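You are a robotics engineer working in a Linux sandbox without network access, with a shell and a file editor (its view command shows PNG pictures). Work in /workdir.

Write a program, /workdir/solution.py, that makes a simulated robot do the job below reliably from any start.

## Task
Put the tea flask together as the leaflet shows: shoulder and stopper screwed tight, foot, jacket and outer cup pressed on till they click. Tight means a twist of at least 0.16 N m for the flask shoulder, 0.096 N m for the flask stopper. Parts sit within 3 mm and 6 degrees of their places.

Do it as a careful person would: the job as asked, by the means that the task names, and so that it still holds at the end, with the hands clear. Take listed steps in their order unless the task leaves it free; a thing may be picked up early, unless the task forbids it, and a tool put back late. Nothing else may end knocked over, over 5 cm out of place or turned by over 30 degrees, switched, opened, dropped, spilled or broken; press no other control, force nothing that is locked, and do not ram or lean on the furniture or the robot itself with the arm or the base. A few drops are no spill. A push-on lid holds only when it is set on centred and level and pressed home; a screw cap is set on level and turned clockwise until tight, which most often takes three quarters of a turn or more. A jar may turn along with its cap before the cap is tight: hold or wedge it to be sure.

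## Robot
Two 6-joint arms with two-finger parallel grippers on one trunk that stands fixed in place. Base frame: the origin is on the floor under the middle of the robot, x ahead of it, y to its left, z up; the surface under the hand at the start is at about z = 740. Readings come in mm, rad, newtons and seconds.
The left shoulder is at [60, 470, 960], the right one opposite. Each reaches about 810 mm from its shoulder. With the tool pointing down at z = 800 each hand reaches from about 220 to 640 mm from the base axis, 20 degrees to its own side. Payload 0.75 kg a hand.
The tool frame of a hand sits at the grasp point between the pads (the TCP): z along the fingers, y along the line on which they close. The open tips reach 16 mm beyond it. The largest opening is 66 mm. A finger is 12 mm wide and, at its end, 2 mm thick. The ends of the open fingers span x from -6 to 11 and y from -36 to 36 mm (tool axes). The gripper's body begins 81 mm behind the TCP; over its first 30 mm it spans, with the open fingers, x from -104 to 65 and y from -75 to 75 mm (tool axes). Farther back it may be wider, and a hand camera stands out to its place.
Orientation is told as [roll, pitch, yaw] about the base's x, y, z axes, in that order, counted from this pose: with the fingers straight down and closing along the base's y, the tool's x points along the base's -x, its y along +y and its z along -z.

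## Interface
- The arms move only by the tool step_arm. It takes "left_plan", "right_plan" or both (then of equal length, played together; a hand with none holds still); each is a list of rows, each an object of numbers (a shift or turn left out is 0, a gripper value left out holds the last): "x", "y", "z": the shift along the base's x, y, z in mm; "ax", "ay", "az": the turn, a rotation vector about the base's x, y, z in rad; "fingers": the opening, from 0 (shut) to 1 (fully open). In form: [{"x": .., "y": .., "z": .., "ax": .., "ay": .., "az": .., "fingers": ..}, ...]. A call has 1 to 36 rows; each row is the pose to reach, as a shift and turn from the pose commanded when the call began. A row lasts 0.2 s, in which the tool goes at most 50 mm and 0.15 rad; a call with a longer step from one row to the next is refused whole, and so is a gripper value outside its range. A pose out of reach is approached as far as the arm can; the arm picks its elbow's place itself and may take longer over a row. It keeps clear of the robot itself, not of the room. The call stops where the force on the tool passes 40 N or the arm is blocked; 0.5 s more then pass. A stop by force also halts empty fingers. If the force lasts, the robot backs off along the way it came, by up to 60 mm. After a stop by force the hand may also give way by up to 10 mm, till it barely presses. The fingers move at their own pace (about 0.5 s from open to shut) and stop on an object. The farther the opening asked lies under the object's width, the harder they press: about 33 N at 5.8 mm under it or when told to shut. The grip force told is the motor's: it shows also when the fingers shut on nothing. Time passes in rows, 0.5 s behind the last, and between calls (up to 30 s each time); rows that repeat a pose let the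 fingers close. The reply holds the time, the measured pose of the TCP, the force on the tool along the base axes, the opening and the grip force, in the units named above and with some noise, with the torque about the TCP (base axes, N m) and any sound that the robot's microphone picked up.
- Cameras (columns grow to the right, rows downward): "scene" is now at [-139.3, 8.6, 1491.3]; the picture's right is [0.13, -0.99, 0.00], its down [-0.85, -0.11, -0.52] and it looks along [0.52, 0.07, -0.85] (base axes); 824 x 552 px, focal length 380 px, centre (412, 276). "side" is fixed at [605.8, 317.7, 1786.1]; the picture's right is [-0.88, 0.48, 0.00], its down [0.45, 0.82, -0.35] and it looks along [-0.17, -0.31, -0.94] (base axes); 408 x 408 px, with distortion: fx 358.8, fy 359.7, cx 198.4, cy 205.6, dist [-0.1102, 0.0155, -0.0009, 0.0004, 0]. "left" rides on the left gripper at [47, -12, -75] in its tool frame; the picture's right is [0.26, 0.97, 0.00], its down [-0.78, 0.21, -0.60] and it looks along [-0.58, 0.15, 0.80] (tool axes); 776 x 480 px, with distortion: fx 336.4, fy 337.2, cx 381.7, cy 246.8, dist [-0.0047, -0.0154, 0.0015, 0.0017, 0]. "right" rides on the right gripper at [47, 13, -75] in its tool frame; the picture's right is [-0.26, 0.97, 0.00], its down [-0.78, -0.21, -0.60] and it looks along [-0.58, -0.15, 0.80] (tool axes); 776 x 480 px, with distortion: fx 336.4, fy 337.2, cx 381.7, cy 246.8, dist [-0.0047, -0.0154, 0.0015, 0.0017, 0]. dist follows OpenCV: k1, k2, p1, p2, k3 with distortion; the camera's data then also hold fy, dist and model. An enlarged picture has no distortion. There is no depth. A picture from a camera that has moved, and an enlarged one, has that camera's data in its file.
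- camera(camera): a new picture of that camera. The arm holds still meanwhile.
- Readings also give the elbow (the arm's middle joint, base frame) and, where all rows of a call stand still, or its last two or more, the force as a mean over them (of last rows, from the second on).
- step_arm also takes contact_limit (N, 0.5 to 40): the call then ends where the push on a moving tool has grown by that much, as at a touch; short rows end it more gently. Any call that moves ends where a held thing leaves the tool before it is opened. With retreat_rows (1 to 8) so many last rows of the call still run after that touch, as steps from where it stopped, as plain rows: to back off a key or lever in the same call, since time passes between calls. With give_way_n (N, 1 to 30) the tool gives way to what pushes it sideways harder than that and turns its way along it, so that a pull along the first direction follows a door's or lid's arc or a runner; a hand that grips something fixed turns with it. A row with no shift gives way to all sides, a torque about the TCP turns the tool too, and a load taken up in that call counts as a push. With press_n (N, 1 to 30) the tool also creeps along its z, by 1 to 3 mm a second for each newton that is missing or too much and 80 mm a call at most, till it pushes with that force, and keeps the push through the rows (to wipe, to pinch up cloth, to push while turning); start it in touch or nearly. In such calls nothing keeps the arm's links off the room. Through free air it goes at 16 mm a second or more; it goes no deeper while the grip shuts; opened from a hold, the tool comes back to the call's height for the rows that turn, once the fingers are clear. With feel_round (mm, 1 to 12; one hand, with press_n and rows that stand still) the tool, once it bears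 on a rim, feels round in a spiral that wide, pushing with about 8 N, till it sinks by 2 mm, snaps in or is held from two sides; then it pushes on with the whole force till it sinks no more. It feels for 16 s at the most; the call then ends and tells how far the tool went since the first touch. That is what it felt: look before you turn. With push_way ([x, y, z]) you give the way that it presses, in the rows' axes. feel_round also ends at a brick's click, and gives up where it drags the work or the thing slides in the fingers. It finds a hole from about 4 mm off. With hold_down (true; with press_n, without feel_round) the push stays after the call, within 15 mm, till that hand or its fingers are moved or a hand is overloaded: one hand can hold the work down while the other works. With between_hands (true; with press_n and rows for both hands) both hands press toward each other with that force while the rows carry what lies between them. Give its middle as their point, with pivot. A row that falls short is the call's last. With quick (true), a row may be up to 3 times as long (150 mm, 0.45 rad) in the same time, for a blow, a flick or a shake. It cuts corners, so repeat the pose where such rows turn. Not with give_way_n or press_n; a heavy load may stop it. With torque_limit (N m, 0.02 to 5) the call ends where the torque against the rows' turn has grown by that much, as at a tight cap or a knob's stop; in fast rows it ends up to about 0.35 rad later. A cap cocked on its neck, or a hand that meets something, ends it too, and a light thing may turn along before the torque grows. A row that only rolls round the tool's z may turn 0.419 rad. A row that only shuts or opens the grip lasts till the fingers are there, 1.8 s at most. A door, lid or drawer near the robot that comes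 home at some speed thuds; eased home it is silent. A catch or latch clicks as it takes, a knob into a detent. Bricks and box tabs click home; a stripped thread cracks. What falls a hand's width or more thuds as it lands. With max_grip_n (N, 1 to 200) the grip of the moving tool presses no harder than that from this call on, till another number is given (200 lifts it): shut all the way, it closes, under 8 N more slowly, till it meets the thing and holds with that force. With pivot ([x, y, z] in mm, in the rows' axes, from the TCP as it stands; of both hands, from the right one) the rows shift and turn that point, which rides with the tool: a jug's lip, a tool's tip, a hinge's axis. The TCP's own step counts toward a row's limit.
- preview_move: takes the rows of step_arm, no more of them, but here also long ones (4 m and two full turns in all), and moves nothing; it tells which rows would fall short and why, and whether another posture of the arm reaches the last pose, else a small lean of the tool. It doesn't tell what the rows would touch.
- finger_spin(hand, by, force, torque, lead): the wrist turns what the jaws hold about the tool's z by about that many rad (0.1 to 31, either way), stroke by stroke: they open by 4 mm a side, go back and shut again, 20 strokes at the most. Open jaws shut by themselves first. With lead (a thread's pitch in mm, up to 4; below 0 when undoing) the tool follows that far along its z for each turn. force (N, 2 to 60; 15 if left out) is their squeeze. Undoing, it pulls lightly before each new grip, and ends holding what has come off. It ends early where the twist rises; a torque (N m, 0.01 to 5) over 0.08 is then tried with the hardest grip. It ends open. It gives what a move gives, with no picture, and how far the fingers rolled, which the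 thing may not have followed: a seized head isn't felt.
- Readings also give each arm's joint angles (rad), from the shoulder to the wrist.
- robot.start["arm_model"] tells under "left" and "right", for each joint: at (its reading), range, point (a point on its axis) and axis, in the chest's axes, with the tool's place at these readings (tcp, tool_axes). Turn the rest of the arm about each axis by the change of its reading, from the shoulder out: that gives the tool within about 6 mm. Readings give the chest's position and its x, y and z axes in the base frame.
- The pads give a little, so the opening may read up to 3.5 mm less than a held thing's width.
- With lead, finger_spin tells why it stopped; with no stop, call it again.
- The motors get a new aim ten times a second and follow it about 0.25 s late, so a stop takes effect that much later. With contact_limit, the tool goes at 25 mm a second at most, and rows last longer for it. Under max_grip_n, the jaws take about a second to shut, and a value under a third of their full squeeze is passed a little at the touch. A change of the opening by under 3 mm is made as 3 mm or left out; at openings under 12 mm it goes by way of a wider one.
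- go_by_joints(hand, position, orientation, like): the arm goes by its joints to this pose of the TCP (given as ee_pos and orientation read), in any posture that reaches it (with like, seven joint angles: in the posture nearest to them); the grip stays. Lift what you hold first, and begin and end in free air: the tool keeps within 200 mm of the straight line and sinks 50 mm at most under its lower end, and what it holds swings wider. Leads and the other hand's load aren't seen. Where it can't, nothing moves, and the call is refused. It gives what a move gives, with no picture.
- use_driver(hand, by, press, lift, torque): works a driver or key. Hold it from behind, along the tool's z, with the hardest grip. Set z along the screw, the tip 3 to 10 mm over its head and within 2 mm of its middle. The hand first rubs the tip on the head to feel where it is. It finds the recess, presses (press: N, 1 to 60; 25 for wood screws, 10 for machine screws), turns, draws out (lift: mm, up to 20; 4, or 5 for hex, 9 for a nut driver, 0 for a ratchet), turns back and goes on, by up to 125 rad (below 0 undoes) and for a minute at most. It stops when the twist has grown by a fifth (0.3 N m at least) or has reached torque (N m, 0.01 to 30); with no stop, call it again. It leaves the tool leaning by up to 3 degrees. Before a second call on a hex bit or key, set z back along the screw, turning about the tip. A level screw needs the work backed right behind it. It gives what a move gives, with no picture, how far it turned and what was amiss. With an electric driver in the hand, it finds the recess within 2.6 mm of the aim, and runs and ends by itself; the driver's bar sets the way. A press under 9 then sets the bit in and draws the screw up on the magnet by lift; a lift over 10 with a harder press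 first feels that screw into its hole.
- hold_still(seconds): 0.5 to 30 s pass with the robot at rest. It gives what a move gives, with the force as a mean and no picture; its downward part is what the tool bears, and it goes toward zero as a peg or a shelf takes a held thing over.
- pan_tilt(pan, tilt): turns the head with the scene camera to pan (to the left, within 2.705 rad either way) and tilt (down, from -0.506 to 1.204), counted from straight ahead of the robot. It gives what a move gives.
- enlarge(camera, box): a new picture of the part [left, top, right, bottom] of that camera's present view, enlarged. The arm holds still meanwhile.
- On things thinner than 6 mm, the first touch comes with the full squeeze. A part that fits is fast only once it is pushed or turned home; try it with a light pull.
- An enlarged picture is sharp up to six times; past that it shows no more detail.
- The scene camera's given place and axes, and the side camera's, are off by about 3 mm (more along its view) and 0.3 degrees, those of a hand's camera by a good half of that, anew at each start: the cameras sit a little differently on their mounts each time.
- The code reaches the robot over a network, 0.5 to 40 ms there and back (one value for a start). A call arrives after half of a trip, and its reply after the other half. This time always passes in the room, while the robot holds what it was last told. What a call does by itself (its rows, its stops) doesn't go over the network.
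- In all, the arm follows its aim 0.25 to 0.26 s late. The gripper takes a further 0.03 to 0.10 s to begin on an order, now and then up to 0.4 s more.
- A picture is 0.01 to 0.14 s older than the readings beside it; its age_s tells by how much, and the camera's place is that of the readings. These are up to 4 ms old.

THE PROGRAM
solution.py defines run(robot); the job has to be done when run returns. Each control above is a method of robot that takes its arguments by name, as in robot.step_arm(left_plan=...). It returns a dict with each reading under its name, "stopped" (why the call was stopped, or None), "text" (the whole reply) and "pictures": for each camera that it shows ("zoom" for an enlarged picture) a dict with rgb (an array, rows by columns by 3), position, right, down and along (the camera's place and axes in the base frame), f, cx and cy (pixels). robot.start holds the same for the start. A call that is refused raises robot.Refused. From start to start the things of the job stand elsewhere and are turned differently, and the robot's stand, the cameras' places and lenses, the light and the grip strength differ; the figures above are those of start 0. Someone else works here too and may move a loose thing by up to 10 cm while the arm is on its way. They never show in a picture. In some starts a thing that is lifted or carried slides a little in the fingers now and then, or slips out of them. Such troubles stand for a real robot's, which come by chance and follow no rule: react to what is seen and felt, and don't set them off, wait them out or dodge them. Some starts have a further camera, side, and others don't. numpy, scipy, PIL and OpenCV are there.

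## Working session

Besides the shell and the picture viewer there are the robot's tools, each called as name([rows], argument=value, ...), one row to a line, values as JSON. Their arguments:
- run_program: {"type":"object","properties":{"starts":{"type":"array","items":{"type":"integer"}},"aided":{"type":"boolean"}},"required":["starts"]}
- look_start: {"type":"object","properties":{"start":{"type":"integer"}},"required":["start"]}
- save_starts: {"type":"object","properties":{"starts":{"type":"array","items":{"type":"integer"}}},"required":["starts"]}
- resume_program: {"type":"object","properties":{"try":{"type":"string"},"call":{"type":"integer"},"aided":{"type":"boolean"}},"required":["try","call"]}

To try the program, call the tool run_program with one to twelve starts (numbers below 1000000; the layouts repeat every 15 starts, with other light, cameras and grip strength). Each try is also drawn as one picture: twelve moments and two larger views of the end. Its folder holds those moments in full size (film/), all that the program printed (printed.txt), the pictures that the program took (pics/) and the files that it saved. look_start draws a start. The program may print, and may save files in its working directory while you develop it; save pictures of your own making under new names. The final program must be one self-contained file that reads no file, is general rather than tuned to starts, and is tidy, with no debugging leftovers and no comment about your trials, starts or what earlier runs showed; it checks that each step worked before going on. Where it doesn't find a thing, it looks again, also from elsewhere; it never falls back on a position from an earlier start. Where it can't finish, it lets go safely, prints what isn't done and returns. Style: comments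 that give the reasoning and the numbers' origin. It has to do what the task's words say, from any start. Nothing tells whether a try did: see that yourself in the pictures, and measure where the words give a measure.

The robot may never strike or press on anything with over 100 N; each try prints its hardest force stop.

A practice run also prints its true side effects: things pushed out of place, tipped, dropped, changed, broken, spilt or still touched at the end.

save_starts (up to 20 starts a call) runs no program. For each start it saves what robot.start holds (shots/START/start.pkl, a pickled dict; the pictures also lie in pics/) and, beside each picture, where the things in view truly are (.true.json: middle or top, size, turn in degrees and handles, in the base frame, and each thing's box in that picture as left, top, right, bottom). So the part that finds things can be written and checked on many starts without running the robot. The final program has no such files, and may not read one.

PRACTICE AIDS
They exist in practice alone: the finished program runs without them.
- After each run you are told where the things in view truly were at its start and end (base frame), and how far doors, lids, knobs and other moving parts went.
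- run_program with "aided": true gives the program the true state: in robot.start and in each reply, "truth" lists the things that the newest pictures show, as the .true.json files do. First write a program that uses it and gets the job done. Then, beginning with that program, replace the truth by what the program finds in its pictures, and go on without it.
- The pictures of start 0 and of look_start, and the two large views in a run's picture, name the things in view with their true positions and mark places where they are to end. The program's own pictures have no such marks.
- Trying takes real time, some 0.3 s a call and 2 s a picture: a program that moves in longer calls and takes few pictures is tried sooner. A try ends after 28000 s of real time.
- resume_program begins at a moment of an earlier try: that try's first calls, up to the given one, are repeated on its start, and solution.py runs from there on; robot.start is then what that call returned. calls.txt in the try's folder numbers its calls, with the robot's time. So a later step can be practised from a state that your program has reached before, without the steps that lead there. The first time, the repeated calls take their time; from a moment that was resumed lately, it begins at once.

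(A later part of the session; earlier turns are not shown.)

```bash
cd /workdir/dev && cat src/30_vision.py src/40_arm.py
```

```text
# ------------------------------------------------------------------ vision


class Unknown:
    """A pose to be fitted. It stays near its first value by the given spreads: of its middle
    (mm) and of its turn about it (rad), along the base axes. A spread of 0 holds it fixed."""

    def __init__(self, T, shift=0.0, twist=0.0, middle=(0, 0, 0)):
        self.T, self.first, self.middle = T, T, np.array(middle, float)
        self.spread = np.r_[np.broadcast_to(shift, 3), np.broadcast_to(twist, 3)] + 1e-5

    @property
    def centre(self):
        return carried(self.T, self.middle)

    def offset(self):
        return np.r_[self.centre - carried(self.first, self.middle),
                     turn_vector(self.T[:3, :3] @ self.first[:3, :3].T)]

    def nudge(self, by):
        self.T = shifted(turned(self.T, turn(by[3:]), self.centre), by[:3])


class Body(Unknown):
    """Shapes that move as one."""

    def __init__(self, shapes, T, shift=0.0, twist=0.0, middle=(0, 0, 0)):
        super().__init__(T, shift, twist, middle)
        self.shapes = shapes

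    def hides(self, points, eye):
        back = inv(self.T)
        points, eye = carried(back, points), carried(back, eye)
        hidden = np.zeros(len(points), bool)
        for shape in self.shapes:
            hidden[~hidden] = shape.hides(points[~hidden], eye)
        return hidden


def camera_pose(picture):
    axes = np.array([picture['right'], picture['down'], picture['along']], float).T
    return pose(picture['position'], Rotation.from_matrix(axes).as_matrix())


class View(Unknown):
    """A picture without distortion and the pose of its camera. A hand's camera carries that
    hand along: a body whose pose is given in the camera's frame."""

    def __init__(self, picture, T=None, shift=0.0, twist=0.0, hand=None):
        super().__init__(camera_pose(picture) if T is None else T, shift, twist)
        self.hand, self.blockers = hand, []
        self.rgb, self.f = picture['rgb'], picture['f']
        self.size = np.array(self.rgb.shape[1::-1])
        self.origin = np.array([picture['cx'], picture['cy']]) - 0.5
        # The root evens out the contrast of edges between dark and between light things.
        self.image = 20 * np.sqrt(cv2.GaussianBlur(self.rgb.astype('f4'), (0, 0), 0.8) + 8)
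        self.edge_maps = None

    def project(self, points):
        """Pixels and depths."""
        C = carried(inv(self.T), points)
        return self.origin + self.f * C[..., :2] / np.maximum(C[..., 2:], 1), C[..., 2]

    def rays(self, pixels):
        pixels = np.atleast_2d(pixels)
        return np.c_[(pixels - self.origin) / self.f, np.ones(len(pixels))] @ self.T[:3, :3].T

    def pulls(self, points, directions):
        """How far each point's pixel goes along its direction as the point moves."""
        pixels, depths = self.project(points)
        inward = ((pixels - self.origin) * directions).sum(1)
        return np.c_[self.f * directions, -inward] / depths[:, None] @ self.T[:3, :3].T

    def edges_of(self, body, others=(), spacing=5):
        """The body's edges that should show: points, pixels, unit normals, outline or not."""
        eye = self.T[:3, 3]
        step = spacing * max(self.project(body.centre)[1], 40) / self.f
        parts = [shape.edges(carried(inv(body.T), eye), step) for shape in body.shapes]
        P, tangents, normals, outline = map(np.concatenate, zip(*parts))
        P, R = carried(body.T, P), body.T[:3, :3]
        pixels, depths = self.project(P)
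        keep = (depths > 15) & (pixels > 4).all(1) & (pixels < self.size - 5).all(1)
        lifted = P + 0.08 * normals @ R.T
        blockers = [body] + [other for other in [*others, *self.blockers] if other is not body]
        if self.hand:
            blockers.append(Body(self.hand.shapes, self.T @ self.hand.T))
        for blocker in blockers:
            keep[keep] = ~blocker.hides(lifted[keep], eye)
        along = self.project(P[keep] + 0.1 * tangents[keep] @ R.T)[0] - pixels[keep]
        across = along[:, ::-1] * [1, -1] / (norm(along, axis=1, keepdims=True) + 1e-12)
        return P[keep], pixels[keep], across, outline[keep]

    def match(self, pixels, across, blur):
        """The distance from each pixel to the picture's edges across it, averaged over the
        four strongest by strength and nearness (within about blur pixels), and a weight."""
        steps = np.arange(-int(3 * blur) - 3, int(3 * blur) + 4.)
        strip = 0
        for aside in (-2, 0, 2):
            grid = ((pixels + aside * across[:, ::-1] * [1, -1])[:, None]
                    + steps[:, None] * across[:, None]).astype('f4')
            strip = strip + cv2.remap(self.image, grid, None, cv2.INTER_LINEAR,
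                                      borderMode=cv2.BORDER_REPLICATE) / 3
        slope = norm(strip[:, 2:] - strip[:, :-2], axis=2) / 2
        a, b, c = slope[:, :-2], slope[:, 1:-1], slope[:, 2:]
        peaks = np.where((b >= a) & (b > c), b, 0)
        best = np.argsort(-peaks, 1)[:, :4]
        where = np.take_along_axis(steps[2:-2] + (a - c) / 2 / np.minimum(a - 2 * b + c, -1e-6), best, 1)
        strength = np.take_along_axis(peaks, best, 1)
        # Grain gives slopes of 1 to 2, the faintest true edges about 5.
        weights = strength ** 3 / (strength ** 3 + 4.5 ** 3) * np.exp(-0.5 * (where / blur) ** 2)
        total = weights.sum(1)
        return (weights * where).sum(1) / (total + 1e-12), total / (total + 0.15)

    def likeness(self, body, others, moves):
        """How well (0 to 1) the body's outline lies on the picture's edges after each of the
        moves (in pixels), or None if too little of it shows. Works at half size, with the
        edges sorted into 8 directions."""
        _, pixels, across, outline = self.edges_of(body, others, 8)
        if outline.sum() < 10:
            return None
        if self.edge_maps is None:
            small = cv2.resize(self.image, None, fx=.5, fy=.5, interpolation=cv2.INTER_AREA)
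            gx, gy = cv2.Sobel(small, -1, 1, 0) / 8, cv2.Sobel(small, -1, 0, 1) / 8
            slopes = [norm(gx * np.float32(np.cos(a)) + gy * np.float32(np.sin(a)), axis=2)
                      for a in np.arange(8) * np.pi / 8]
            clear = [np.maximum(slopes[k] - slopes[k - 4] - 1, 0) for k in range(8)]
            self.edge_maps = [cv2.GaussianBlur(cv2.dilate(c / (c + 5), np.ones((3, 3))), (0, 0), 1.2)
                              for c in clear]
        moves = np.round(moves / 2).astype(int).clip(-200, 200)
        span = np.abs(moves).max()
        maps = [np.pad(m, span, constant_values=0.2) for m in self.edge_maps]
        total = np.zeros((2 * span + 1, 2 * span + 1), 'f4')
        directions = np.round(bearing(across[outline].T) * 8 / np.pi).astype(int) % 8
        for (u, v), k in zip((pixels[outline] / 2).astype(int), directions):
            total += maps[k][v:v + 2 * span + 1, u:u + 2 * span + 1]
        return total[moves[:, 1] + span, moves[:, 0] + span] / outline.sum()

    def support(self, body, others=()):
        """The share of the body's visible outline that lies on edges, and its number of points."""
        _, pixels, across, outline = self.edges_of(body, others)
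        if outline.sum() < 10:
            return 0.0, 0
        return float(self.match(pixels[outline], across[outline], 1.0)[1].mean() / 0.86), int(outline.sum())


def adjust(unknowns, sightings):
    """One Gauss-Newton step. A sighting is a view, a body, points of the body, directions in
    the picture, how far the points should go along them, and weights."""
    slots = {id(u): slice(6 * i, 6 * i + 6) for i, u in enumerate(unknowns)}
    firmness = np.concatenate([u.spread for u in unknowns]) ** -2.0
    H, g = np.diag(firmness), -firmness * np.concatenate([u.offset() for u in unknowns])
    for view, body, points, directions, misses, weights in sightings:
        pulls, J = view.pulls(points, directions), np.zeros((len(points), len(g)))
        for unknown, sign in ((body, 1), (view, -1)):
            if id(unknown) in slots:
                J[:, slots[id(unknown)]] = sign * np.c_[pulls, np.cross(points - unknown.centre, pulls)]
        H += J.T @ (J * weights[:, None])
        g += J.T @ (weights * misses)
    step = np.linalg.solve(H, g)
    for unknown in unknowns:
        unknown.nudge(step[slots[id(unknown)]])


def fit(views, bodies, blockers=(), blurs=(6, 4, 3, 2, 1.4, 1, 1)):
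    """Lays the bodies' edges on the pictures', matching them ever more narrowly."""
    for blur in blurs:
        sightings = []
        for view, body in itertools.product(views, bodies):
            points, pixels, across, outline = view.edges_of(body, [*bodies, *blockers])
            if len(points) >= 5:
                misses, weights = view.match(pixels, across, blur)
                sightings.append((view, body, points, across, misses,
                                  weights * np.where(outline, 1, 0.4) / (2 * blur) ** 2))
        adjust([*views, *bodies], sightings)


def likely_shifts(views, body, others, reaches):
    """The shifts, at most three, that lay the body best on the pictures. The reaches are
    vectors that say how far it may be off, either way."""
    steps = [np.linspace(-1, 1, 2 * int(norm(reach) / (0.5 * len(reaches))) + 1) for reach in reaches]
    shares = np.stack(np.meshgrid(*steps), -1).reshape(-1, len(reaches))
    shifts, scores, moves = shares @ reaches, [], []
    for view in views:
        move = view.project(body.centre + shifts)[0] - view.project(body.centre)[0]
        score = view.likeness(body, others, move)
        if score is not None:
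            scores, moves = scores + [score], moves + [move]
    if not scores:
        return [np.zeros(3)]
    score, moves, found = np.mean(scores, 0) - 0.04 * (shares ** 2).sum(1), np.hstack(moves), []
    worth_trying = score.max() - 0.15
    while len(found) < 3 and score.max() > worth_trying:
        best = score.argmax()
        found.append(shifts[best])
        score[norm(moves - moves[best], axis=1) < 11] = -1
    return found


def search(views, bodies, others, steps):
    """A fit from afar. Each step names a body, what is out of place (the body or a view), and
    by how much it may be. Their likely places are tried in turn; the best support is returned."""
    everything = [*bodies, *others]
    if not steps:
        fit(views, bodies, others)
        supports = np.array([view.support(body, everything) for view in views for body in bodies])
        return np.average(supports[:, 0], weights=np.sqrt(supports[:, 1]) + 1e-9)
    (body, stray, reaches), unknowns = steps[0], [*views, *bodies]
    looked_at, start, outcomes = views if stray is body else [stray], [u.T for u in unknowns], []
    for shift in likely_shifts(looked_at, body, everything, reaches):
        if stray is body:
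            body.T = shifted(body.T, shift)
        else:
            move = stray.project(body.centre + shift)[0] - stray.project(body.centre)[0]
            adjust([stray], [(stray, body, np.tile(body.centre, (2, 1)), np.eye(2), move, np.ones(2))])
        if steps[1:]:
            fit(looked_at, [body], everything, (6, 4, 2))
        outcomes.append((search(views, bodies, others, steps[1:]), [u.T for u in unknowns]))
        for unknown, T in zip(unknowns, start):
            unknown.T = T
        if outcomes[-1][0] > 0.9:
            break
    support, poses = max(outcomes, key=lambda outcome: outcome[0])
    for unknown, T in zip(unknowns, poses):
        unknown.T = T
    return support


def sideways(view, reach):
    return reach * view.T[:3, :2].T


def on_table(reach):
    return reach * np.array([X, Y])
# -------------------------------------------------------------------- arms

# Link lengths and the crank in the upper arm, fitted to the joint and pose readings.
UPPER_ARM, FOREARM, WRIST, CRANK = 305.9, 300.0, 199.7, 0.1965
# The joints' ranges less a margin; the elbow also keeps away from being straight.
LOWEST = np.array([-2.9, -1.7, 0.42, -2.9, -1.72, -2.93])
HIGHEST = np.array([2.9, 1.19, 2.9, 2.9, 2.08, 2.93])
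# N mm per rad, from pushing on the table.
STIFFNESS = np.array([255, 255, 255, 120, 120, 120]) * 1000.0
DOWN = np.diag([-1.0, 1.0, -1.0])
OPEN = 66.0
TIP = np.array([4.0, 0.0, 15.0])


def spin(axis, angles):
    return turn(np.multiply.outer(angles, axis))


def difference(A, B):
    """The shift and the turn that take pose A to pose B."""
    return np.r_[B[:3, 3] - A[:3, 3], turn_vector(B[:3, :3] @ A[:3, :3].T)]


def eased(count):
    """Shares of a way, from 0 to 1, for a move that starts and ends slowly."""
    return (1 - np.cos(np.linspace(0, np.pi, int(count) + 2))) / 2


class Arm:
    """One arm. The rows it sends are worked out joint by joint, because each joint stops short
    of its order by a lag that depends on the way it last moved.

    read    the joint angles as read          offset  what the cameras show them to be off by
    order   the joint angles last ordered     aim     the true angles which that was to give
    held    the part in the fingers           grip    that part's pose in the tool frame
    """

    def __init__(self, robot, name):
        self.robot, self.name = robot, name
        left = name == 'left'
        self.shoulder = np.array([60.0, 470.0 if left else -470.0, 960.0])
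        self.signs = np.array([-1, 1, 1, -1, 1, -1]) if left else np.ones(6)
        self.offset, self.held, self.grip, self.heard = np.zeros(6), None, None, ''
        self.side, self.extra_lag = np.ones(6, int), np.zeros((2, 6))
        self.note(robot.start)
        self.order, self.aim = self.read, self.q

    # ---- kinematics

    def links(self, q):
        """The elbow, the wrist and the tool's axes, for one posture or many."""
        q = np.asarray(q).T
        swing = spin(Z, q[0])
        elbow = self.shoulder + UPPER_ARM * (swing @ spin(Y, q[1] + CRANK))[..., 2]
        fore = swing @ spin(Y, q[1] + q[2])
        return elbow, elbow + FOREARM * fore[..., 2], fore @ spin(Z, q[3]) @ spin(Y, q[4]) @ spin(Z, q[5])

    def tool(self, q):
        _, wrist, R = self.links(q)
        return pose(wrist + WRIST * R[:, 2], R)

    def jacobian(self, q):
        elbow, wrist, R = self.links(q)
        across, fore = level(q[0] + np.pi / 2), unit(wrist - elbow)
        axes = np.array([Z, across, across, fore, turn(q[3] * fore) @ across, R[:, 2]])
        points = np.array([self.shoulder, self.shoulder, elbow, wrist, wrist, wrist])
        return np.c_[np.cross(axes, wrist + WRIST * R[:, 2] - points), axes].T

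    def posture(self, T):
        """Joint angles for a pose, with the forearm rolled least; None if out of reach."""
        reach = T[:3, 3] - WRIST * T[:3, 2] - self.shoulder
        span = norm(reach)
        if not 50 < span < UPPER_ARM + FOREARM:
            return None
        slope = np.arctan2(norm(reach[:2]), reach[2])
        upper = slope - np.arccos((UPPER_ARM ** 2 + span ** 2 - FOREARM ** 2) / (2 * UPPER_ARM * span))
        fore = slope + np.arccos((FOREARM ** 2 + span ** 2 - UPPER_ARM ** 2) / (2 * FOREARM * span))
        M = (spin(Z, bearing(reach)) @ spin(Y, fore)).T @ T[:3, :3]
        s = 1 if M[0, 2] > 0 else -1
        q = np.array([bearing(reach), upper - CRANK, fore - upper + CRANK, np.arctan2(s * M[1, 2], s * M[0, 2]),
                      s * np.arccos(np.clip(M[2, 2], -1, 1)), np.arctan2(s * M[2, 1], -s * M[2, 0])])
        return q if ((q > LOWEST) & (q < HIGHEST)).all() else None

    def solve(self, T, near, free_yaw=False, damping=6.0):
        """Joint angles near the given ones that put the tool at T. The damping keeps a straight
        wrist from whirling; so does leaving the turn about the vertical free, where it is."""
        weights, q = np.array([1, 1, 1, 150, 150, 15 if free_yaw else 150]), near
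        for _ in range(4):
            J = np.r_[self.jacobian(q) * weights[:, None], damping * np.eye(6)]
            q = q + np.linalg.lstsq(J, np.r_[difference(self.tool(q), T) * weights, damping * (near - q)], None)[0]
        return q

    # ---- state

    @property
    def q(self):
        return self.read + self.offset

    @property
    def T(self):
        return self.tool(self.q)

    def note(self, reply):
        name = self.name
        angles = Rotation.from_euler('xyz', reply[name + '_orientation'])
        self.read_pose = pose(reply[name + '_ee_pos'], angles.as_matrix() @ DOWN)
        self.read = self.solve(self.read_pose, self.signs * np.delete(reply[name + '_joint angles'], 2), damping=50)
        self.force = np.array(reply.get(name + '_mean force', reply[name + '_ft_force']))
        self.moment = np.array(reply[name + '_moment'])
        self.opening = reply[name + '_opening']
        self.heard += reply['text']
        if self.held:
            self.held.T = self.T @ self.grip

    def learn(self, T):
        """Takes T as the tool's true pose."""
        change = self.solve(T, self.q, damping=20) - self.q
        self.offset, self.aim = self.offset + change, self.aim + change

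    def lag(self, q):
        """Reading less order at rest, for the side each joint last moved to. Measured by moving
        to and fro; the shoulder's friction grows with the load on it."""
        _, wrist, R = self.links(q)
        lever = norm((wrist + WRIST / 2 * R[:, 2] - self.shoulder)[:2])
        rising = np.array([-0.17, 0.2, -0.15, -0.2, -0.1, -0.3])
        falling = np.array([0.2, 0.6 + 0.0042 * lever, 0.7, 0.2, 0.55, 0.3])
        return np.where(self.side, rising, falling) * DEG + self.extra_lag[self.side, np.arange(6)]

    # ---- moves

    def send(self, orders, fingers=None, **options):
        """Plays joint orders as rows, split to keep within a row's 50 mm and 0.15 rad."""
        poses, last = [], self.order
        for order in orders:
            step = difference(self.tool(last), self.tool(order))
            count = int(max(norm(step[:3]) / 42, norm(step[3:]) / 0.125, np.abs(order - last).max() / 0.14)) + 1
            poses += list(np.linspace(last, order, count + 1)[1:])
            last = order
        poses += [last] * 2
        while poses:
            count = 36 if np.abs(np.array(poses[:36]) - self.order).sum(1).max() < 2.8 else 18
            batch, poses = poses[:count], poses[count:]
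            rows = [dict(zip(('x', 'y', 'z', 'ax', 'ay', 'az'), difference(self.tool(self.order), self.tool(order)).tolist()))
                    for order in batch]
            if fingers is not None:
                rows[0]['fingers'] = float(np.clip(fingers / OPEN, 0, 1))
            reply = self.robot.step_arm(**{self.name + '_plan': rows}, **options)
            self.note(reply)
            self.order = batch[-1]
            if reply['stopped']:
                self.order, self.aim = self.read, self.q
                raise Trouble(f"the {self.name} arm was stopped: {reply['stopped']}")

    def follow(self, path, touching=False):
        """Goes through the postures, the first being the present aim. Where the hand may be
        touching something, the place at which it ends up says nothing of the lag."""
        path = np.asarray(path)
        was = self.side, self.q  #dbg
        moving, steps, orders = np.ptp(path, axis=0) > 0.03 * DEG, np.diff(path, axis=0), []
        for q, step in zip(path, np.r_[steps[:1], steps]):
            self.side = np.where(moving & (step != 0), step > 0, self.side).astype(int)
            orders.append(q - self.offset - self.lag(q))
        self.send(orders)
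        self.aim = path[-1]
        trace(self, was, path, touching)  #dbg
        if not touching:
            slot = self.side, np.arange(6)
            self.extra_lag[slot] = np.clip(self.extra_lag[slot] + self.q - self.aim, -DEG, DEG)
            self.aim = self.q

    def swing(self, postures):
        """Joint-space moves through the postures."""
        path = [self.aim]
        for q in postures:
            travel = max(np.abs(q - path[-1]).max() / 0.085, norm(difference(self.tool(path[-1]), self.tool(q))[:3]) / 25)
            path += list(path[-1] + eased(travel + 1)[1:, None] * (q - path[-1]))
        self.follow(path)

    def slide(self, T, touching=False, pace=8.0, free_yaw=False):
        """A straight move of about pace mm a row."""
        start, path = self.tool(self.aim), [self.aim]
        way = difference(start, T)
        for share in eased(max(norm(way[:3]), 150 * norm(way[3:])) / pace)[1:]:
            path.append(self.solve(pose(start[:3, 3] + share * way[:3], turn(share * way[3:]) @ start[:3, :3]),
                                   path[-1], free_yaw))
        self.follow(path, touching)

    def bear(self, T, push):
        """Stays at T and pushes straight down with about that many N: each joint is ordered on
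        by as much as winds its spring up to the torque for that force."""
        self.aim = self.solve(T, self.aim, free_yaw=True)
        order = self.aim - self.offset - self.lag(self.aim) - push * self.jacobian(self.aim)[2] / STIFFNESS
        self.send(np.linspace(self.order, order, 4)[1:])

    def fingers(self, opening, squeeze=200):
        self.send([self.order] * 4, opening, max_grip_n=squeeze)

    def settle(self, q):
        """Orders a posture outright, in free air, so that the order is known again."""
        self.side, self.extra_lag = (q > self.q).astype(int), np.zeros((2, 6))
        self.order = q - self.offset - self.lag(q)
        T = self.tool(self.order)
        self.note(self.robot.go_by_joints(
            hand=self.name, position=T[:3, 3].tolist(), like=np.insert(self.signs * self.order, 2, 0).tolist(),
            orientation=Rotation.from_matrix(T[:3, :3] @ DOWN).as_euler('xyz').tolist()))
        self.aim = self.q
```

```bash
cd /workdir/dev && cat src/50_plan.py src/55_eyes.py
```

```text
# ---------------------------------------------------------------- planning

# A way to take a part: the tool's pose in the part's frame and the width between the pads.
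Grip = collections.namedtuple('Grip', 'cost tool width depth')
# The robot's own deck, in front of which the table begins.
DECK_FRONT, DECK_TOP = 155.0, 860.0
FLASK_HEIGHT = 250.0
# Room in mm round the hand: for work guided by a camera, and for blind moves.
NEAR, FAR = 11.0, 28.0


@functools.lru_cache
def hand_points(opening):
    """Points on the fingers, and on the rest of the hand."""
    skins = [slab.skin() for slab in hand_slabs(opening)]
    return np.concatenate(skins[:2]), np.concatenate(skins[2:])


def pillar(place, radius, height):
    thing = Part('pillar', [(0, 0), (radius, 0), (radius, height), (0, height)])
    thing.T = pose([place[0], place[1], TABLE])
    return thing


def cheapest(options, rate):
    """The option with the least cost plus rating, and that sum. Options are (cost, option); the
    rating, which is slow to work out, is never negative, and infinite where it is of no use."""
    best, least = None, np.inf
    for cost, option in sorted(options, key=lambda pair: pair[0]):
        if cost >= least:
            break
        cost += rate(option)
        if cost < least:
            best, least = option, cost
    return best, least


def grips(part, arm, to_mount):
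    """The ways to take a part as it lies. Leaning the hand adds reach, at a cost."""
    found = []

    def add(cost, R, point, behind, width, depth):
        # What is to be screwed has to lie on the wrist's axis, a little off the pads' middle.
        T = pose(point - R @ (TIP * [not (to_mount and part.twist), 1, 1] - behind * Z), R)
        found.append(Grip(cost, inv(part.T) @ T, width, depth))

    if abs(part.axis[2]) < 0.7:
        # On its side: across its axis, pitched along it or rolled round it.
        point = carried(part.T, part.pinch if part.long else part.height / 2 * Z)
        for flip, pitch, roll in itertools.product((0, np.pi), range(-45, 46, 15), (0, 15, -15, 26, -26, 34, -34, 41, -41)):
            R = turn(roll * DEG * part.axis) @ tool_axes(bearing(part.axis) + flip, pitch * DEG)
            behind = part.behind if abs(roll) < 20 else 6
            if not to_mount or (abs(roll) < 20 and -0.55 < R[:, 2] @ part.axis < 0.05):
                add(0.25 * abs(roll) + 0.1 * abs(pitch), R, point, behind, part.width, behind + 0.6 * part.radius)
        return found
    leans = (0,) if to_mount and (part.twist or part.click) else (0, 10, 20) if to_mount else (0, 12, 22, 30, 37, 43, 48)
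    outward = bearing(part.centre - arm.shoulder)
    eye = part.shapes[-1].at.any()
    for lean, turn_by in itertools.product(leans, range(-165, 166, 15)):
        heading, cost = outward + turn_by * DEG, 0.3 * lean + 0.01 * abs(turn_by)
        R = tool_axes(heading, lean * DEG)
        if lean and abs(turn_by) > 45:
            continue
        if part.pinch and not (eye and abs(R[:, 1] @ part.T[:3, 0]) > 0.25):
            add(cost, R, carried(part.T, part.pinch), part.behind, part.width, part.height - part.pinch[2] + part.behind)
        for side in (1, -1) if part.wall and not to_mount else ():
            point = part.T[:3, 3] + side * (part.radius - part.wall / 2) * R[:, 1] + (part.height - 3.5) * Z
            if not eye or norm(point - carried(part.T, part.pinch)) > 38:
                add(cost + 3, R, point, 4, part.wall, 7.5)
    return found


def opening_for(width):
    return min(OPEN, width + 18)


class Bench:
    """What stands where on the table, and the room that leaves the arms.

    parts   the flask's parts        built  those that are in place, the boot first
    lumps   other, low things        walls  the ground taken by tall things, as a tree of points
    """

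    def __init__(self, left, right):
        self.left, self.right = left, right
        self.parts, self.built, self.lumps, self.walls = flask_parts(), [], [], None

    def __getitem__(self, name):
        return next(part for part in self.parts if part.name == name)

    @property
    def site(self):
        return self.parts[0].T[:3, 3]

    def things(self):
        return [thing for thing in self.parts + self.lumps if thing.T is not None]

    def cloud(self, arm, postures, opening, load):
        """Points on the fingers with their load, on the rest of the hand, and along the forearm."""
        elbow, wrist, R = arm.links(postures)
        front, back = hand_points(round(opening))
        if load is not None:
            front = np.r_[front, load]
        tcp = (wrist + WRIST * R[..., 2])[:, None]
        forearm = wrist[:, None] + np.linspace(0, 1, 10)[:, None] * (elbow - wrist)[:, None]
        return tcp + front @ R.transpose(0, 2, 1), tcp + back @ R.transpose(0, 2, 1), forearm

    @staticmethod
    def load(part, grip):
        return None if part is None else carried(grip, part.skin())

    def room(self, arm, postures, opening, load=None, touching=(), away=(), alone=False):
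        """The least distance of the arm from anything, for each posture. The fingers, which the
        camera guides, get by with less, and they and their load may be `touching` some things.
        Things that are `away` by then are left out; so is the other arm, if this one is `alone`."""
        front, back, forearm = self.cloud(arm, postures, opening, load)
        other = self.right if arm is self.left else self.left
        clouds = self.cloud(other, [other.q], other.opening, self.load(other.held, other.grip))
        trees = [] if alone else [(cKDTree(np.r_[clouds[0][0], clouds[1][0]]), 8), (cKDTree(clouds[2][0]), 50)]
        least = np.full(len(postures), 99.0)
        for points, slack in ((front, 6), (back, 0), (forearm, -45)):
            height = points[..., 2]
            gaps = [np.maximum(points[..., 0] - DECK_FRONT, height - DECK_TOP)]
            if points is not front or not touching:
                gaps.append(height - TABLE)
            if self.walls is not None:
                gaps.append(np.maximum(self.walls.query(points[..., :2], distance_upper_bound=90)[0], height - 1030))
            gaps += [tree.query(points, distance_upper_bound=130)[0] - radius for tree, radius in trees]
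            low, high = points.min((0, 1)) - 170, points.max((0, 1)) + 170
            for thing in self.things():
                left_out = thing is arm.held or thing in away or (points is front and thing in touching)
                if not left_out and (thing.centre > low).all() and (thing.centre < high).all():
                    gaps.append(thing.distances(points))
            least = np.minimum(least, np.min(gaps, (0, 2)) + slack)
        return least

    def rate(self, arm, poses, opening, **context):
        """How awkward a way through these tool poses is; infinite where it is not free."""
        postures = [arm.posture(T) for T in poses]
        if any(q is None for q in postures):
            return np.inf
        postures = np.array(postures)
        if np.ptp(postures[:, 3]) > 1.0:
            return np.inf
        room = self.room(arm, postures, opening, **context).min()
        # Near its limits a joint leaves no play for corrections.
        play = np.minimum(postures - LOWEST, HIGHEST - postures).min()
        return np.inf if room < NEAR else (0.5 * max(FAR - room, 0) + 40 * max(0.12 - play, 0)
                                           + 2 * np.abs(postures[:, 3]).max())

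    def rate_grip(self, arm, part, grip, **context):
        T, opening = part.T @ grip.tool, opening_for(grip.width)
        if carried(T, hand_points(round(opening))[0])[:, 2].min() < TABLE + 1.5:
            return np.inf
        return self.rate(arm, [T, backed(T, 25), backed(T, grip.depth + 35), shifted(T, 40 * Z)], opening,
                         touching=[part], **context)

    def mounting(self, part, grip, **context):
        """The part's pose in the flask, turned so that the left hand, which holds it at `grip`,
        has room all the way down, and its fingers do not hide it from the cameras."""
        heights = np.linspace(part.seat, part.gates[0] + 15, 6)
        outward = bearing(self.site - self.left.shoulder)
        options = []
        for yaw in np.arange(24) * 15 * DEG:
            T = pose(self.site, turn(yaw * Z))
            R = T[:3, :3] @ grip[:3, :3].T
            heading = bearing(R[:, 2] if part.long else -R[:, 0])
            wanted = outward if part.long else VIEW_HEADING
            options.append((5 * angle_between(level(heading), level(wanted)), T))

        def rate(T):
            return self.rate(self.left, [shifted(T, h * Z) @ inv(grip) for h in heights], opening_for(part.width),
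                             load=self.load(part, grip), touching=self.built, **context)
        return cheapest(options, rate)

    def plan_mount(self, part):
        """A grip by which the left hand can take the part and put it in, or None."""
        def rate(grip):
            cost = self.rate_grip(self.left, part, grip, alone=True)
            # From straight above, a round part ends up in the fingers the same whatever the heading.
            kind = tuple(inv(grip.tool)[:3, 2 if len(part.shapes) == 1 else 3].round(2))
            if cost < np.inf and kind not in known:
                known[kind] = self.mounting(part, inv(grip.tool), away=[part], alone=True)[1]
            return cost + known.get(kind, 0)
        known = {}
        return cheapest([(grip.cost, grip) for grip in grips(part, self.left, True)], rate)[0]

    def gap(self, points, but=()):
        """How far the points are from the nearest thing."""
        gaps = [thing.distances(points) for thing in self.things() if thing not in but]
        return np.min(gaps + [self.walls.query(points[..., :2])[0]] if self.walls is not None else gaps, 0)

    def places(self, part, arm, spots):
        """Free poses for the part, as it lies now but turned about the vertical, with costs."""
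        lying = pose(part.T[:3, 3] - part.centre * [1, 1, 0], part.T[:3, :3])
        facing, skin = bearing(part.centre - arm.shoulder), part.skin()[::2]
        options = [(cost + 0.02 * abs(more),
                    pose([*spot, 0], turn((bearing(spot - arm.shoulder[:2]) - facing + more * DEG) * Z)) @ lying)
                   for cost, spot in spots for more in (0, 45, -45, 90, -90, 135, -135, 180)]
        gaps = self.gap(np.array([carried(T, skin) for _, T in options]), [part]).min(1)
        return [(cost + 0.3 * max(55 - gap, 0), T) for (cost, T), gap in zip(options, gaps) if gap > 14]

    def spots(self, part, site, reach):
        """Points of the table, with costs, that are well off the site and within reach of the left hand."""
        grid = np.array(list(itertools.product(range(250, 620, 22), range(-200, 620, 22))), float)
        far, apart = norm(grid - self.left.shoulder[:2], axis=1), norm(grid - site[:2], axis=1)
        apart -= part.height / 2 if part.long else part.radius
        cost = 0.01 * norm(grid - part.centre[:2], axis=1) + 0.04 * (far - 480).clip(0) + 0.15 * (150 - apart).clip(0)
        return [(cost[i], grid[i]) for i in np.flatnonzero((apart > 100) & (far > 290) & (far < reach))]

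    def plan_ferry(self, part, spots, check, arms):
        """An arm, a grip and a pose on one of the spots at which the part passes the check."""
        def rate(T):
            tool = T @ grip.tool
            cost = np.inf if len(refused) > 15 else self.rate(
                arm, [tool, shifted(tool, 40 * Z), backed(tool, grip.depth + 25)], opening_for(grip.width),
                touching=[part], away=[part], alone=True)
            if cost < np.inf:
                was, part.T = part.T, T
                passed, part.T = check(part), was
                if not passed:
                    refused.append(T)
                    return np.inf
            return cost

        options = sorted(((grip.cost + self.rate_grip(arm, part, grip, alone=True), arm, grip)
                          for arm in arms for grip in grips(part, arm, False)), key=lambda option: option[0])
        tried, places, best = collections.Counter(), {}, (np.inf, None)
        for cost, arm, grip in options:
            # Grips that lean alike reach alike: two of a kind are enough to try.
            kind, refused = (arm.name, round((part.T @ grip.tool)[2, 2], 2)), []
            tried[kind] += 1
            if cost < best[0] - 6 and tried[kind] <= 2:
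                if arm not in places:
                    places[arm] = self.places(part, arm, spots)
                goal, more = cheapest(places[arm], rate)
                if cost + more < best[0]:
                    best = cost + more, (arm, grip, goal)
        return best[1]

    def route(self, arm, goal):
        """Postures that lead to the goal: straight there, or by way of ends lifted and drawn in."""
        context = dict(opening=arm.opening, load=self.load(arm.held, arm.grip))
        ends = np.array([arm.aim, goal])
        end_room, end_places = self.room(arm, ends, **context), [arm.tool(q)[:3, 3] for q in ends]

        @functools.lru_cache
        def spare(a, b):
            way = np.linspace(a, b, int(np.abs(np.subtract(a, b)).max() / 0.05) + 2)
            _, wrist, R = arm.links(way)
            # Close to its ends a move may have as little room as they have.
            allowed = [room - 3 + 0.15 * norm(wrist + WRIST * R[..., 2] - place, axis=1)
                       for room, place in zip(end_room, end_places)]
            return (self.room(arm, way, **context) - np.minimum(np.min(allowed, 0), FAR)).min()

        def lifted(q):
            T, inward = arm.tool(q), -level(q[0])
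            ways = [(h + abs(k), arm.posture(shifted(T, h * Z + k * inward))) for h, k in
                    ((60, 0), (120, 20), (40, 80), (180, 70), (120, 140), (250, 130), (320, 200), (160, -80))]
            return [(0, [])] + [(cost, [tuple(via)]) for cost, via in ways if via is not None]

        start, goal = tuple(arm.aim), tuple(goal)
        options = [(a + b, [start, *first, *last, goal]) for a, first in lifted(arm.aim) for b, last in lifted(ends[1])]

        def rate(stops):
            lack = -min(spare(a, b) for a, b in zip(stops, stops[1:]))
            return np.inf if lack > 10 else 100 * max(lack, 0)
        stops = cheapest(options, rate)[0]
        if stops is None:
            raise Trouble(f'the {arm.name} arm has no free way')
        return [np.array(stop) for stop in stops[1:]]


# The scene camera looks along +x and the right hand's along about 60 degrees: with this heading
# of the left hand both see between its fingers and past its own camera.
VIEW_HEADING = 40 * DEG

# ----------------------------------------------------------------- cameras


class Eyes:
    """Takes enlarged pictures, which have no distortion. The scene camera, once aimed, stays
    still and sets the frame in which everything else is measured."""

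    def __init__(self, robot, arms):
        self.robot, self.arms, self.lenses, self.mounts = robot, arms, {}, {}
        for arm in arms:
            self.lenses[arm.name] = robot.camera(camera=arm.name)['pictures'][arm.name]
            self.mounts[arm.name] = inv(arm.read_pose) @ camera_pose(self.lenses[arm.name])
        self.aim_head(np.array([470.0, 150.0, TABLE + 40]))

    def aim_head(self, point):
        sight = point - self.robot.camera(camera='scene')['pictures']['scene']['position']
        self.robot.pan_tilt(pan=float(bearing(sight)), tilt=float(np.arctan2(-sight[2], norm(sight[:2]))))
        self.robot.hold_still(seconds=1)
        self.lenses['scene'] = self.robot.camera(camera='scene')['pictures']['scene']

    def enlarge(self, name, T, middle, size):
        """A picture that is size mm high at the point, and has it in the middle if it can."""
        lens = self.lenses[name]
        frame = np.array(lens['rgb'].shape[1::-1])
        seen = carried(inv(T), middle)
        half = frame / 2 * np.clip(size * lens['f'] / max(seen[2], 1) / frame[1], 1 / 6, 0.96)
        centre = np.clip([lens['cx'], lens['cy']] + lens['f'] * seen[:2] / max(seen[2], 1), half, frame - half)
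        box = np.r_[centre - half, centre + half].round().astype(int).tolist()
        return self.robot.enlarge(camera=name, box=box)['pictures']['zoom']

    def from_head(self, middle, size):
        view = View(self.enlarge('scene', camera_pose(self.lenses['scene']), middle, size))
        view.blockers = [Body(hand_slabs(arm.opening), arm.T) for arm in self.arms]
        return view

    def from_hand(self, arm, middle, size, shift=0.0, twist=0.0):
        mount = self.mounts[arm.name]
        T = arm.T @ mount
        view = View(self.enlarge(arm.name, T, middle, size), T, shift, twist, Body(hand_slabs(arm.opening)[:4], inv(mount)))
        view.blockers = [Body(hand_slabs(other.opening), other.T) for other in self.arms if other is not arm]
        return view

    def learn(self, arm, view):
        arm.learn(view.T @ inv(self.mounts[arm.name]))

    def calibrate(self, arm):
        """A hand's camera sits a millimetre or two off its given place: its own fingers show how."""
        view = self.from_hand(arm, carried(arm.T, TIP), 500, 2.0, 0.003)
        view.hand, view.blockers = None, []
        fingers = Body([finger_edges(arm.opening)], arm.T, middle=TIP)
        support = search([view], [fingers], [], [(fingers, view, sideways(view, 5))])
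        show('calibrate', [view], [fingers])  #dbg
        log('calibrate', view.offset()[:3], support)  #dbg
        if support > 0.55:
            self.mounts[arm.name] = inv(arm.T) @ view.T
```

```bash
cd /workdir/dev && cat src/70_job.py
```

```text
# --------------------------------------------------------------------- job

# Resting there, the arms leave the scene camera a free view of the table.
REST = {'left': pose((340, 640, 1020), DOWN), 'right': pose((320, -540, 1020), DOWN)}


class Job:
    """The left hand puts every part in. The right one brings parts within its reach, lends it
    a view from the side, and holds the flask while it screws."""

    def __init__(self, robot):
        self.robot = robot
        self.left, self.right = self.arms = Arm(robot, 'left'), Arm(robot, 'right')
        self.bench = Bench(self.left, self.right)
        self.watching = None
        if restore(self): return  #dbg
        for arm in self.arms:
            arm.settle(arm.posture(REST[arm.name]))
            arm.fingers(OPEN)
        self.eyes = Eyes(robot, self.arms)
        for arm in self.arms:
            self.eyes.calibrate(arm)

    # ---- moving about

    def travel(self, arm, T):
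        goal = arm.posture(T)
        if goal is None:
            raise Trouble(f'the {arm.name} arm cannot reach there')
        if arm is self.right:
            self.watching = None
        arm.swing(self.bench.route(arm, goal))

    def rest(self, arm):
        if norm(arm.T[:3, 3] - REST[arm.name][:3, 3]) > 40:
            self.travel(arm, REST[arm.name])

    def neighbours(self, point, but=()):
        return [thing.body() for thing in self.bench.things()
                if thing not in but and norm((thing.centre - point)[:2]) < 170]

    # ---- taking and setting down

    def sight(self, arm, part, reach):
        """Finds the part in the hand's own picture, which shows where the hand truly is."""
        size = 1.4 * max(2 * part.radius, part.height) + 30 + 2 * reach
        view = self.eyes.from_hand(arm, part.centre, size, reach / 3, reach / 8 * DEG)
        body, others = part.body(), self.neighbours(part.centre, [part, *self.bench.built])
        if part in self.bench.built:
            body = self.flask(part.centre, slide=0)
        support = search([view], [body], others, [(body, view, sideways(view, reach))])
        show(f'sight {part.name}', [view], [body], others)  #dbg
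        log('sight', arm.name, part.name, view.offset()[:3], view.offset()[3:] / DEG, 'support', support)  #dbg
        if support < 0.6:
            raise Trouble(f'the {part.name} is not where it was')
        self.eyes.learn(arm, view)

    def close_in(self, arm, part, grip):
        """Brings the open fingers round the part in three stages, looking at each."""
        self.travel(arm, backed(part.T @ grip.tool, grip.depth + 35))
        arm.fingers(opening_for(grip.width))
        self.sight(arm, part, 28)
        for back, tolerance in ((grip.depth + 35, 7.0), (grip.depth + 6, 1.8), (0, 1.1)):
            for attempt in range(6):
                goal = backed(part.T @ grip.tool, back)
                miss = carried(inv(goal), carried(arm.T, TIP)) - TIP
                tilt = angle_between(arm.T[:3, 2], goal[:3, 2])
                log('  miss', back, miss, tilt / DEG)  #dbg
                if np.abs(miss * [1, 1, 0.8]).max() < tolerance * (1 + attempt / 5) and tilt < tolerance * DEG:
                    break
                arm.slide(goal)
                self.sight(arm, part, 8)
            else:
                raise Trouble(f'the hand does not get round the {part.name}')

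    def take(self, arm, part, grip):
        self.close_in(arm, part, grip)
        arm.fingers(0, part.squeeze)
        log('gripped', part.name, arm.opening, grip.width)  #dbg
        # The pads give, so the opening reads up to 3.5 mm too little.
        if not max(grip.width - 6, 0.3) < arm.opening < grip.width + 3:
            raise Trouble(f'the fingers missed the {part.name}')
        arm.held, arm.grip = part, inv(arm.T) @ part.T
        arm.slide(shifted(arm.T, 40 * Z))
        # Pinched by its wall, a rubber part is out of shape, and the opening is all there is to go by.
        if grip.width != part.wall:
            self.check_grip(arm)

    def check_grip(self, arm):
        """Measures how the part lies in the fingers."""
        part = arm.held
        view = self.eyes.from_hand(arm, part.centre, 1.4 * max(2 * part.radius, part.height) + 40)
        body = part.body(2.0, 3 * DEG)
        support = search([view], [body], [], [(body, body, sideways(view, 5))])
        show(f'held {part.name}', [view], [body])  #dbg
        log('held', part.name, body.offset()[:3], body.offset()[3:] / DEG, support, arm.opening, true(part))  #dbg
        if support < 0.5:
            raise Trouble(f'the {part.name} has slid in the fingers')
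        part.T, arm.grip = body.T, inv(arm.T) @ body.T

    def lower(self, arm, most):
        """Goes down in short steps; tells whether it came to bear on something. In free air
        the force reading is steady to about 1 N, and a touch adds 1.5 N for each mm."""
        start, free = arm.tool(arm.aim), []
        for depth in np.arange(1.5, most + 2.5, 2.5):
            arm.slide(shifted(start, -depth * Z), touching=True, free_yaw=True)
            log('  lower', depth, arm.T[:3, 3] - start[:3, 3] + depth * Z, arm.force)  #dbg
            free.append(arm.force[2])
            if arm.force[2] > np.median(free) + 3.2 or arm.T[2, 3] - start[2, 3] + depth > 5:
                arm.bear(shifted(start, (arm.T[2, 3] - start[2, 3]) * Z), 2)
                return True
        return False

    def let_go(self, arm, depth):
        """Opens the fingers and draws them back clear of the part."""
        arm.fingers(opening_for(arm.opening))
        arm.held = None
        arm.slide(backed(arm.T, depth + 25))

    def set_down(self, arm, grip, goal):
        part = arm.held
        self.travel(arm, shifted(goal, 40 * Z) @ inv(arm.grip))
        arm.slide(shifted(goal, 12 * Z) @ inv(arm.grip))
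        if not self.lower(arm, 30):
            raise Trouble(f'the {part.name} did not meet the table')
        part.T = pose(np.r_[part.T[:2, 3], goal[2, 3]], goal[:3, :3])
        self.let_go(arm, grip.depth)

    def ferry(self, part, plan):
        arm, grip, goal = plan
        log('ferry', part.name, arm.name, 'lean', np.arccos(-(part.T @ grip.tool)[2, 2]) / DEG, part.centre, '->', goal[:3, 3])  #dbg
        self.rest(self.right if arm is self.left else self.left)
        self.take(arm, part, grip)
        self.set_down(arm, grip, goal)
        arm.slide(shifted(arm.T, 50 * Z), pace=20)
        self.locate(part)

    def bring_near(self, part, site):
        """Moves a part to where the left hand can mount it from, or at least take it."""
        bench = self.bench

        def in_reach(part):
            return any(bench.rate_grip(self.left, part, grip, alone=True) < np.inf for grip in grips(part, self.left, False))
        reach = 560 if part.twist or part.click or part.long else 630
        plan = (bench.plan_ferry(part, bench.spots(part, site, reach), bench.plan_mount, self.arms)
                or bench.plan_ferry(part, bench.spots(part, site, 700), in_reach, [self.right]))
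        if plan is None:
            raise Trouble(f'no hand can move the {part.name}')
        self.ferry(part, plan)

    def locate(self, part):
        """Looks at a part where it should be."""
        view = self.eyes.from_head(part.centre, 250)
        body, others = part.body((10, 10, 0), (0, 0, 0.1)), self.neighbours(part.centre, [part])
        support = search([view], [body], others, [(body, body, on_table(25))])
        show(f'locate {part.name}', [view], [body], others)  #dbg
        log('locate', part.name, body.offset()[:2], support)  #dbg
        if support > 0.6:
            part.T = body.T

    # ---- putting in

    def watch(self, height):
        """Brings the right hand's camera to look at the flask at that height, from nearly level,
        through the gap between its open fingers."""
        if self.watching is not None and abs(self.watching - height) < 45:
            return False
        arm, middle = self.right, self.bench.site + height * Z
        camera = self.eyes.mounts[arm.name][:3, 3]
        options = []
        for aside, lean, distance in itertools.product((0, 15, -15, 30, -30), (46, 38, 30, 22), (225, 260)):
            R = tool_axes(bearing(middle - arm.shoulder) + aside * DEG, lean * DEG)
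            T = pose(middle - R @ (camera + distance * unit(TIP - camera)), R)
            options.append((0.1 * abs(aside) + 0.3 * (46 - lean) + 0.05 * distance, T))
        T = cheapest(options, lambda T: self.bench.rate(arm, [T], OPEN))[0]
        if T is None:
            raise Trouble('the right hand finds no place to look from')
        if arm.opening < OPEN - 3:
            arm.fingers(OPEN)
        self.travel(arm, T)
        self.watching = height
        return True

    def flask(self, middle, but=None, slide=3):
        """What is built so far as one body, which may have slid on the table."""
        site = self.bench.site
        shapes = [shape.moved(carried(part.T, shape.at) - shape.at - site)
                  for part in self.bench.built if part is not but for shape in part.shapes]
        return Body(shapes, pose(site), (slide, slide, 0), 0, middle - site)

    def inspect(self, part, height, reach):
        """Measures the part, which may be `reach` mm off, and its host from two sides."""
        bench, host = self.bench, self.bench[part.host]
        moved = self.watch(height)
        middle = bench.site + (height + 5) * Z
        views = [self.eyes.from_hand(self.right, middle, 220 if moved else 160, *((8, 2.5 * DEG) if moved else (1.5, 0.4 * DEG))),
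                 self.eyes.from_head(middle, 200)]
        flask, loose = self.flask(middle), part.body(reach / 2, min(reach / 3, 3) * DEG)
        others = self.neighbours(middle, [part, *bench.built])
        search(views, [flask, loose], others, [(flask, views[0], sideways(views[0], 35 if moved else 6)),
                                               (loose, loose, reach * np.eye(3))])
        # The host has some play of its own; the liner, which stands on its pip, may lean.
        slid, lean = flask.offset()[:3], (2 * DEG, 2 * DEG, 0) if host.name == 'liner' else 0
        bodies = [Body(host.shapes, shifted(host.T, slid), (1, 1, 0), lean), loose]
        if len(bench.built) > 1:
            flask = self.flask(middle, host)
            flask.T = shifted(flask.T, slid)
            bodies.append(flask)
        fit(views, bodies, others, (3, 2, 1.4, 1, 1))
        supports = [view.support(body, bodies + others) for view in views for body in bodies[:2]]
        show(f'inspect {part.name}', views, bodies, others)  #dbg
        log('inspect', part.name, 'flask', flask.offset()[:2], 'host', bodies[0].offset()[:2], 'loose', loose.offset()[:3], loose.offset()[3:] / DEG, 'cam', views[0].offset()[:3], views[0].offset()[3:] / DEG, np.array(supports).ravel())  #dbg
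        if supports[1][0] < 0.5:
            raise Trouble(f'the {part.name} cannot be made out')
        for built in bench.built:
            built.T = shifted(built.T, flask.offset()[:3])
        host.T, part.T = bodies[0].T, loose.T
        self.eyes.learn(self.right, views[0])
        if self.left.held:
            self.left.learn(part.T @ inv(self.left.grip))
            self.left.grip = inv(self.left.T) @ part.T

    def in_line(self, part, height):
        """The part's pose when upright at that height, with its base on its host's axis."""
        host = self.bench[part.host]
        up = min(TABLE + height - host.T[2, 3], host.height)
        return pose(np.r_[carried(host.T, up * Z)[:2], TABLE + height], turn_onto(part.axis, Z) @ part.T[:3, :3])

    def line_up(self, part, height, tolerance):
        arm = self.left
        for attempt in range(9):
            goal = self.in_line(part, height)
            miss, tilt = part.T[:3, 3] - goal[:3, 3], angle_between(part.axis, Z)
            log('  line', height, miss, tilt / DEG, arm.force)  #dbg
            if norm(miss[:2]) < tolerance * (1 + attempt / 8) and abs(miss[2]) < 2 + tolerance and tilt < 1.5 * tolerance * DEG:
                return
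            if abs(miss[2]) < 1.5:
                goal[2, 3] = part.T[2, 3]
            arm.slide(goal @ inv(arm.grip), free_yaw=len(part.shapes) == 1)
            self.inspect(part, height, 5)
        raise Trouble(f'the {part.name} does not come in line')

    def press(self, arm, most, travel):
        """Pushes straight down, harder and harder, following the part as it goes in, till it
        has gone that far or has clicked."""
        line, arm.heard = arm.tool(arm.aim), ''
        top, push, last = arm.T[2, 3], 0, arm.T[2, 3]
        for _ in range(30):
            if arm.T[2, 3] > last - 1:
                push += 4
            if push > most or 'snap' in arm.heard or top - arm.T[2, 3] > travel:
                break
            last = arm.T[2, 3]
            arm.bear(shifted(line, (last - line[2, 3]) * Z), push)
            log('  press', push, arm.T[:3, 3] - line[:3, 3], arm.force, arm.moment)  #dbg
        arm.bear(shifted(line, (arm.T[2, 3] - line[2, 3]) * Z), 1)

    def excess(self, part):
        return part.T[2, 3] - TABLE - part.seat

    def hold_flask(self):
        """The right hand takes the jacket from the side, under the loop."""
        arm, jacket, options = self.right, self.bench['jacket'], []
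        for aside, lean, height in itertools.product(range(-30, 31, 10), (74, 82), (92, 84)):
            R = tool_axes(bearing(jacket.centre - arm.shoulder) + aside * DEG, lean * DEG)
            T = pose(carried(jacket.T, height * Z) - R @ (TIP - 10 * Z), R)
            options.append((0.1 * abs(aside), Grip(0, inv(jacket.T) @ T, jacket.width, 30)))
        grip = cheapest(options, lambda grip: self.bench.rate(
            arm, [backed(jacket.T @ grip.tool, back) for back in (0, 30, 65)], OPEN, touching=self.bench.built))[0]
        if grip is None:
            raise Trouble('the right hand has no room to hold the flask')
        self.close_in(arm, jacket, grip)
        arm.fingers(0)
        log('holding', arm.opening, arm.force)  #dbg

    def screw(self, part):
        arm = self.left
        arm.fingers(opening_for(part.width))
        arm.held = None
        self.inspect(part, part.seat + 10, 5)
        log('set on', part.name, self.excess(part), angle_between(part.axis, Z) / DEG, true(part))  #dbg
        self.hold_flask()
        for _ in range(2):
            was = arm.q
            reply = self.robot.finger_spin(hand='left', by=12.0, force=30, torque=1.5 * part.twist, lead=3)
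            arm.note(reply)
            log('spun', (arm.q - was) / DEG, arm.force, arm.moment, arm.opening)  #dbg
            self.robot.camera(camera='scene'); log(true(part), true(self.bench['jacket']))  #dbg
        arm.order, arm.aim = arm.read - arm.lag(arm.q), arm.q
        self.let_go(self.right, 40)

    def put_in(self, part, grip):
        arm, bench = self.left, self.bench
        goal, hover = bench.mounting(part, arm.grip)[0], part.gates[0] + 15
        if goal is None:
            raise Trouble(f'the left hand has no room to put the {part.name} in')
        self.travel(arm, shifted(goal, hover * Z) @ inv(arm.grip))
        if not part.long:
            self.check_grip(arm)
        self.inspect(part, hover - 10, 24 if part.long else 15)
        self.line_up(part, hover, 6)
        for gate in part.gates:
            self.line_up(part, gate, 0.8 if gate == part.gates[-1] else 2.0 if part.long else 1.3)
        self.lower(arm, self.excess(part) + 8)
        self.inspect(part, part.seat + 10, 5)
        log('landed', part.name, self.excess(part), true(part))  #dbg
        if part.click or self.excess(part) > 1.5:
            self.press(arm, part.push, self.excess(part) + 3)
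            self.inspect(part, part.seat + 10, 5)
            log('pressed', part.name, self.excess(part), true(part))  #dbg
        if part.twist:
            self.screw(part)
        self.let_go(arm, grip.depth + (20 if part.long else 0))
        if part.twist:
            arm.settle(arm.q)
        self.inspect(part, part.seat + 10, 5)
        log('seated', part.name, part.T[:3, 3] - bench.site - part.seat * Z, angle_between(part.axis, Z) / DEG, true(part))  #dbg

    def mount(self, part):
        bench = self.bench
        while (grip := bench.plan_mount(part)) is None:
            self.bring_near(part, bench.site)
        self.rest(self.right)
        self.take(self.left, part, grip)
        self.put_in(part, grip)
        bench.built.append(part)

    def prepare(self):
        bench, boot = self.bench, self.bench['boot']
        site = np.array([*SITE, TABLE])
        for part in bench.parts[1:]:
            if part.distances(site + 10 * Z) < 85:
                self.ferry(part, bench.plan_ferry(part, bench.spots(part, site, 560), lambda part: True, self.arms))
        self.ferry(boot, bench.plan_ferry(boot, [(0, site[:2])], lambda part: True, self.arms))
        bench.built.append(boot)


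def run(robot):
    robot = Spy(robot)  #dbg
    job = Job(robot)
    if not job.bench.built:
        truth_survey(job)  #dbg
        job.prepare()
    for part in job.bench.parts[len(job.bench.built):]:
        checkpoint(job, part.name)  #dbg
        job.mount(part)
        if part.name == STOP_AFTER: break  #dbg
```

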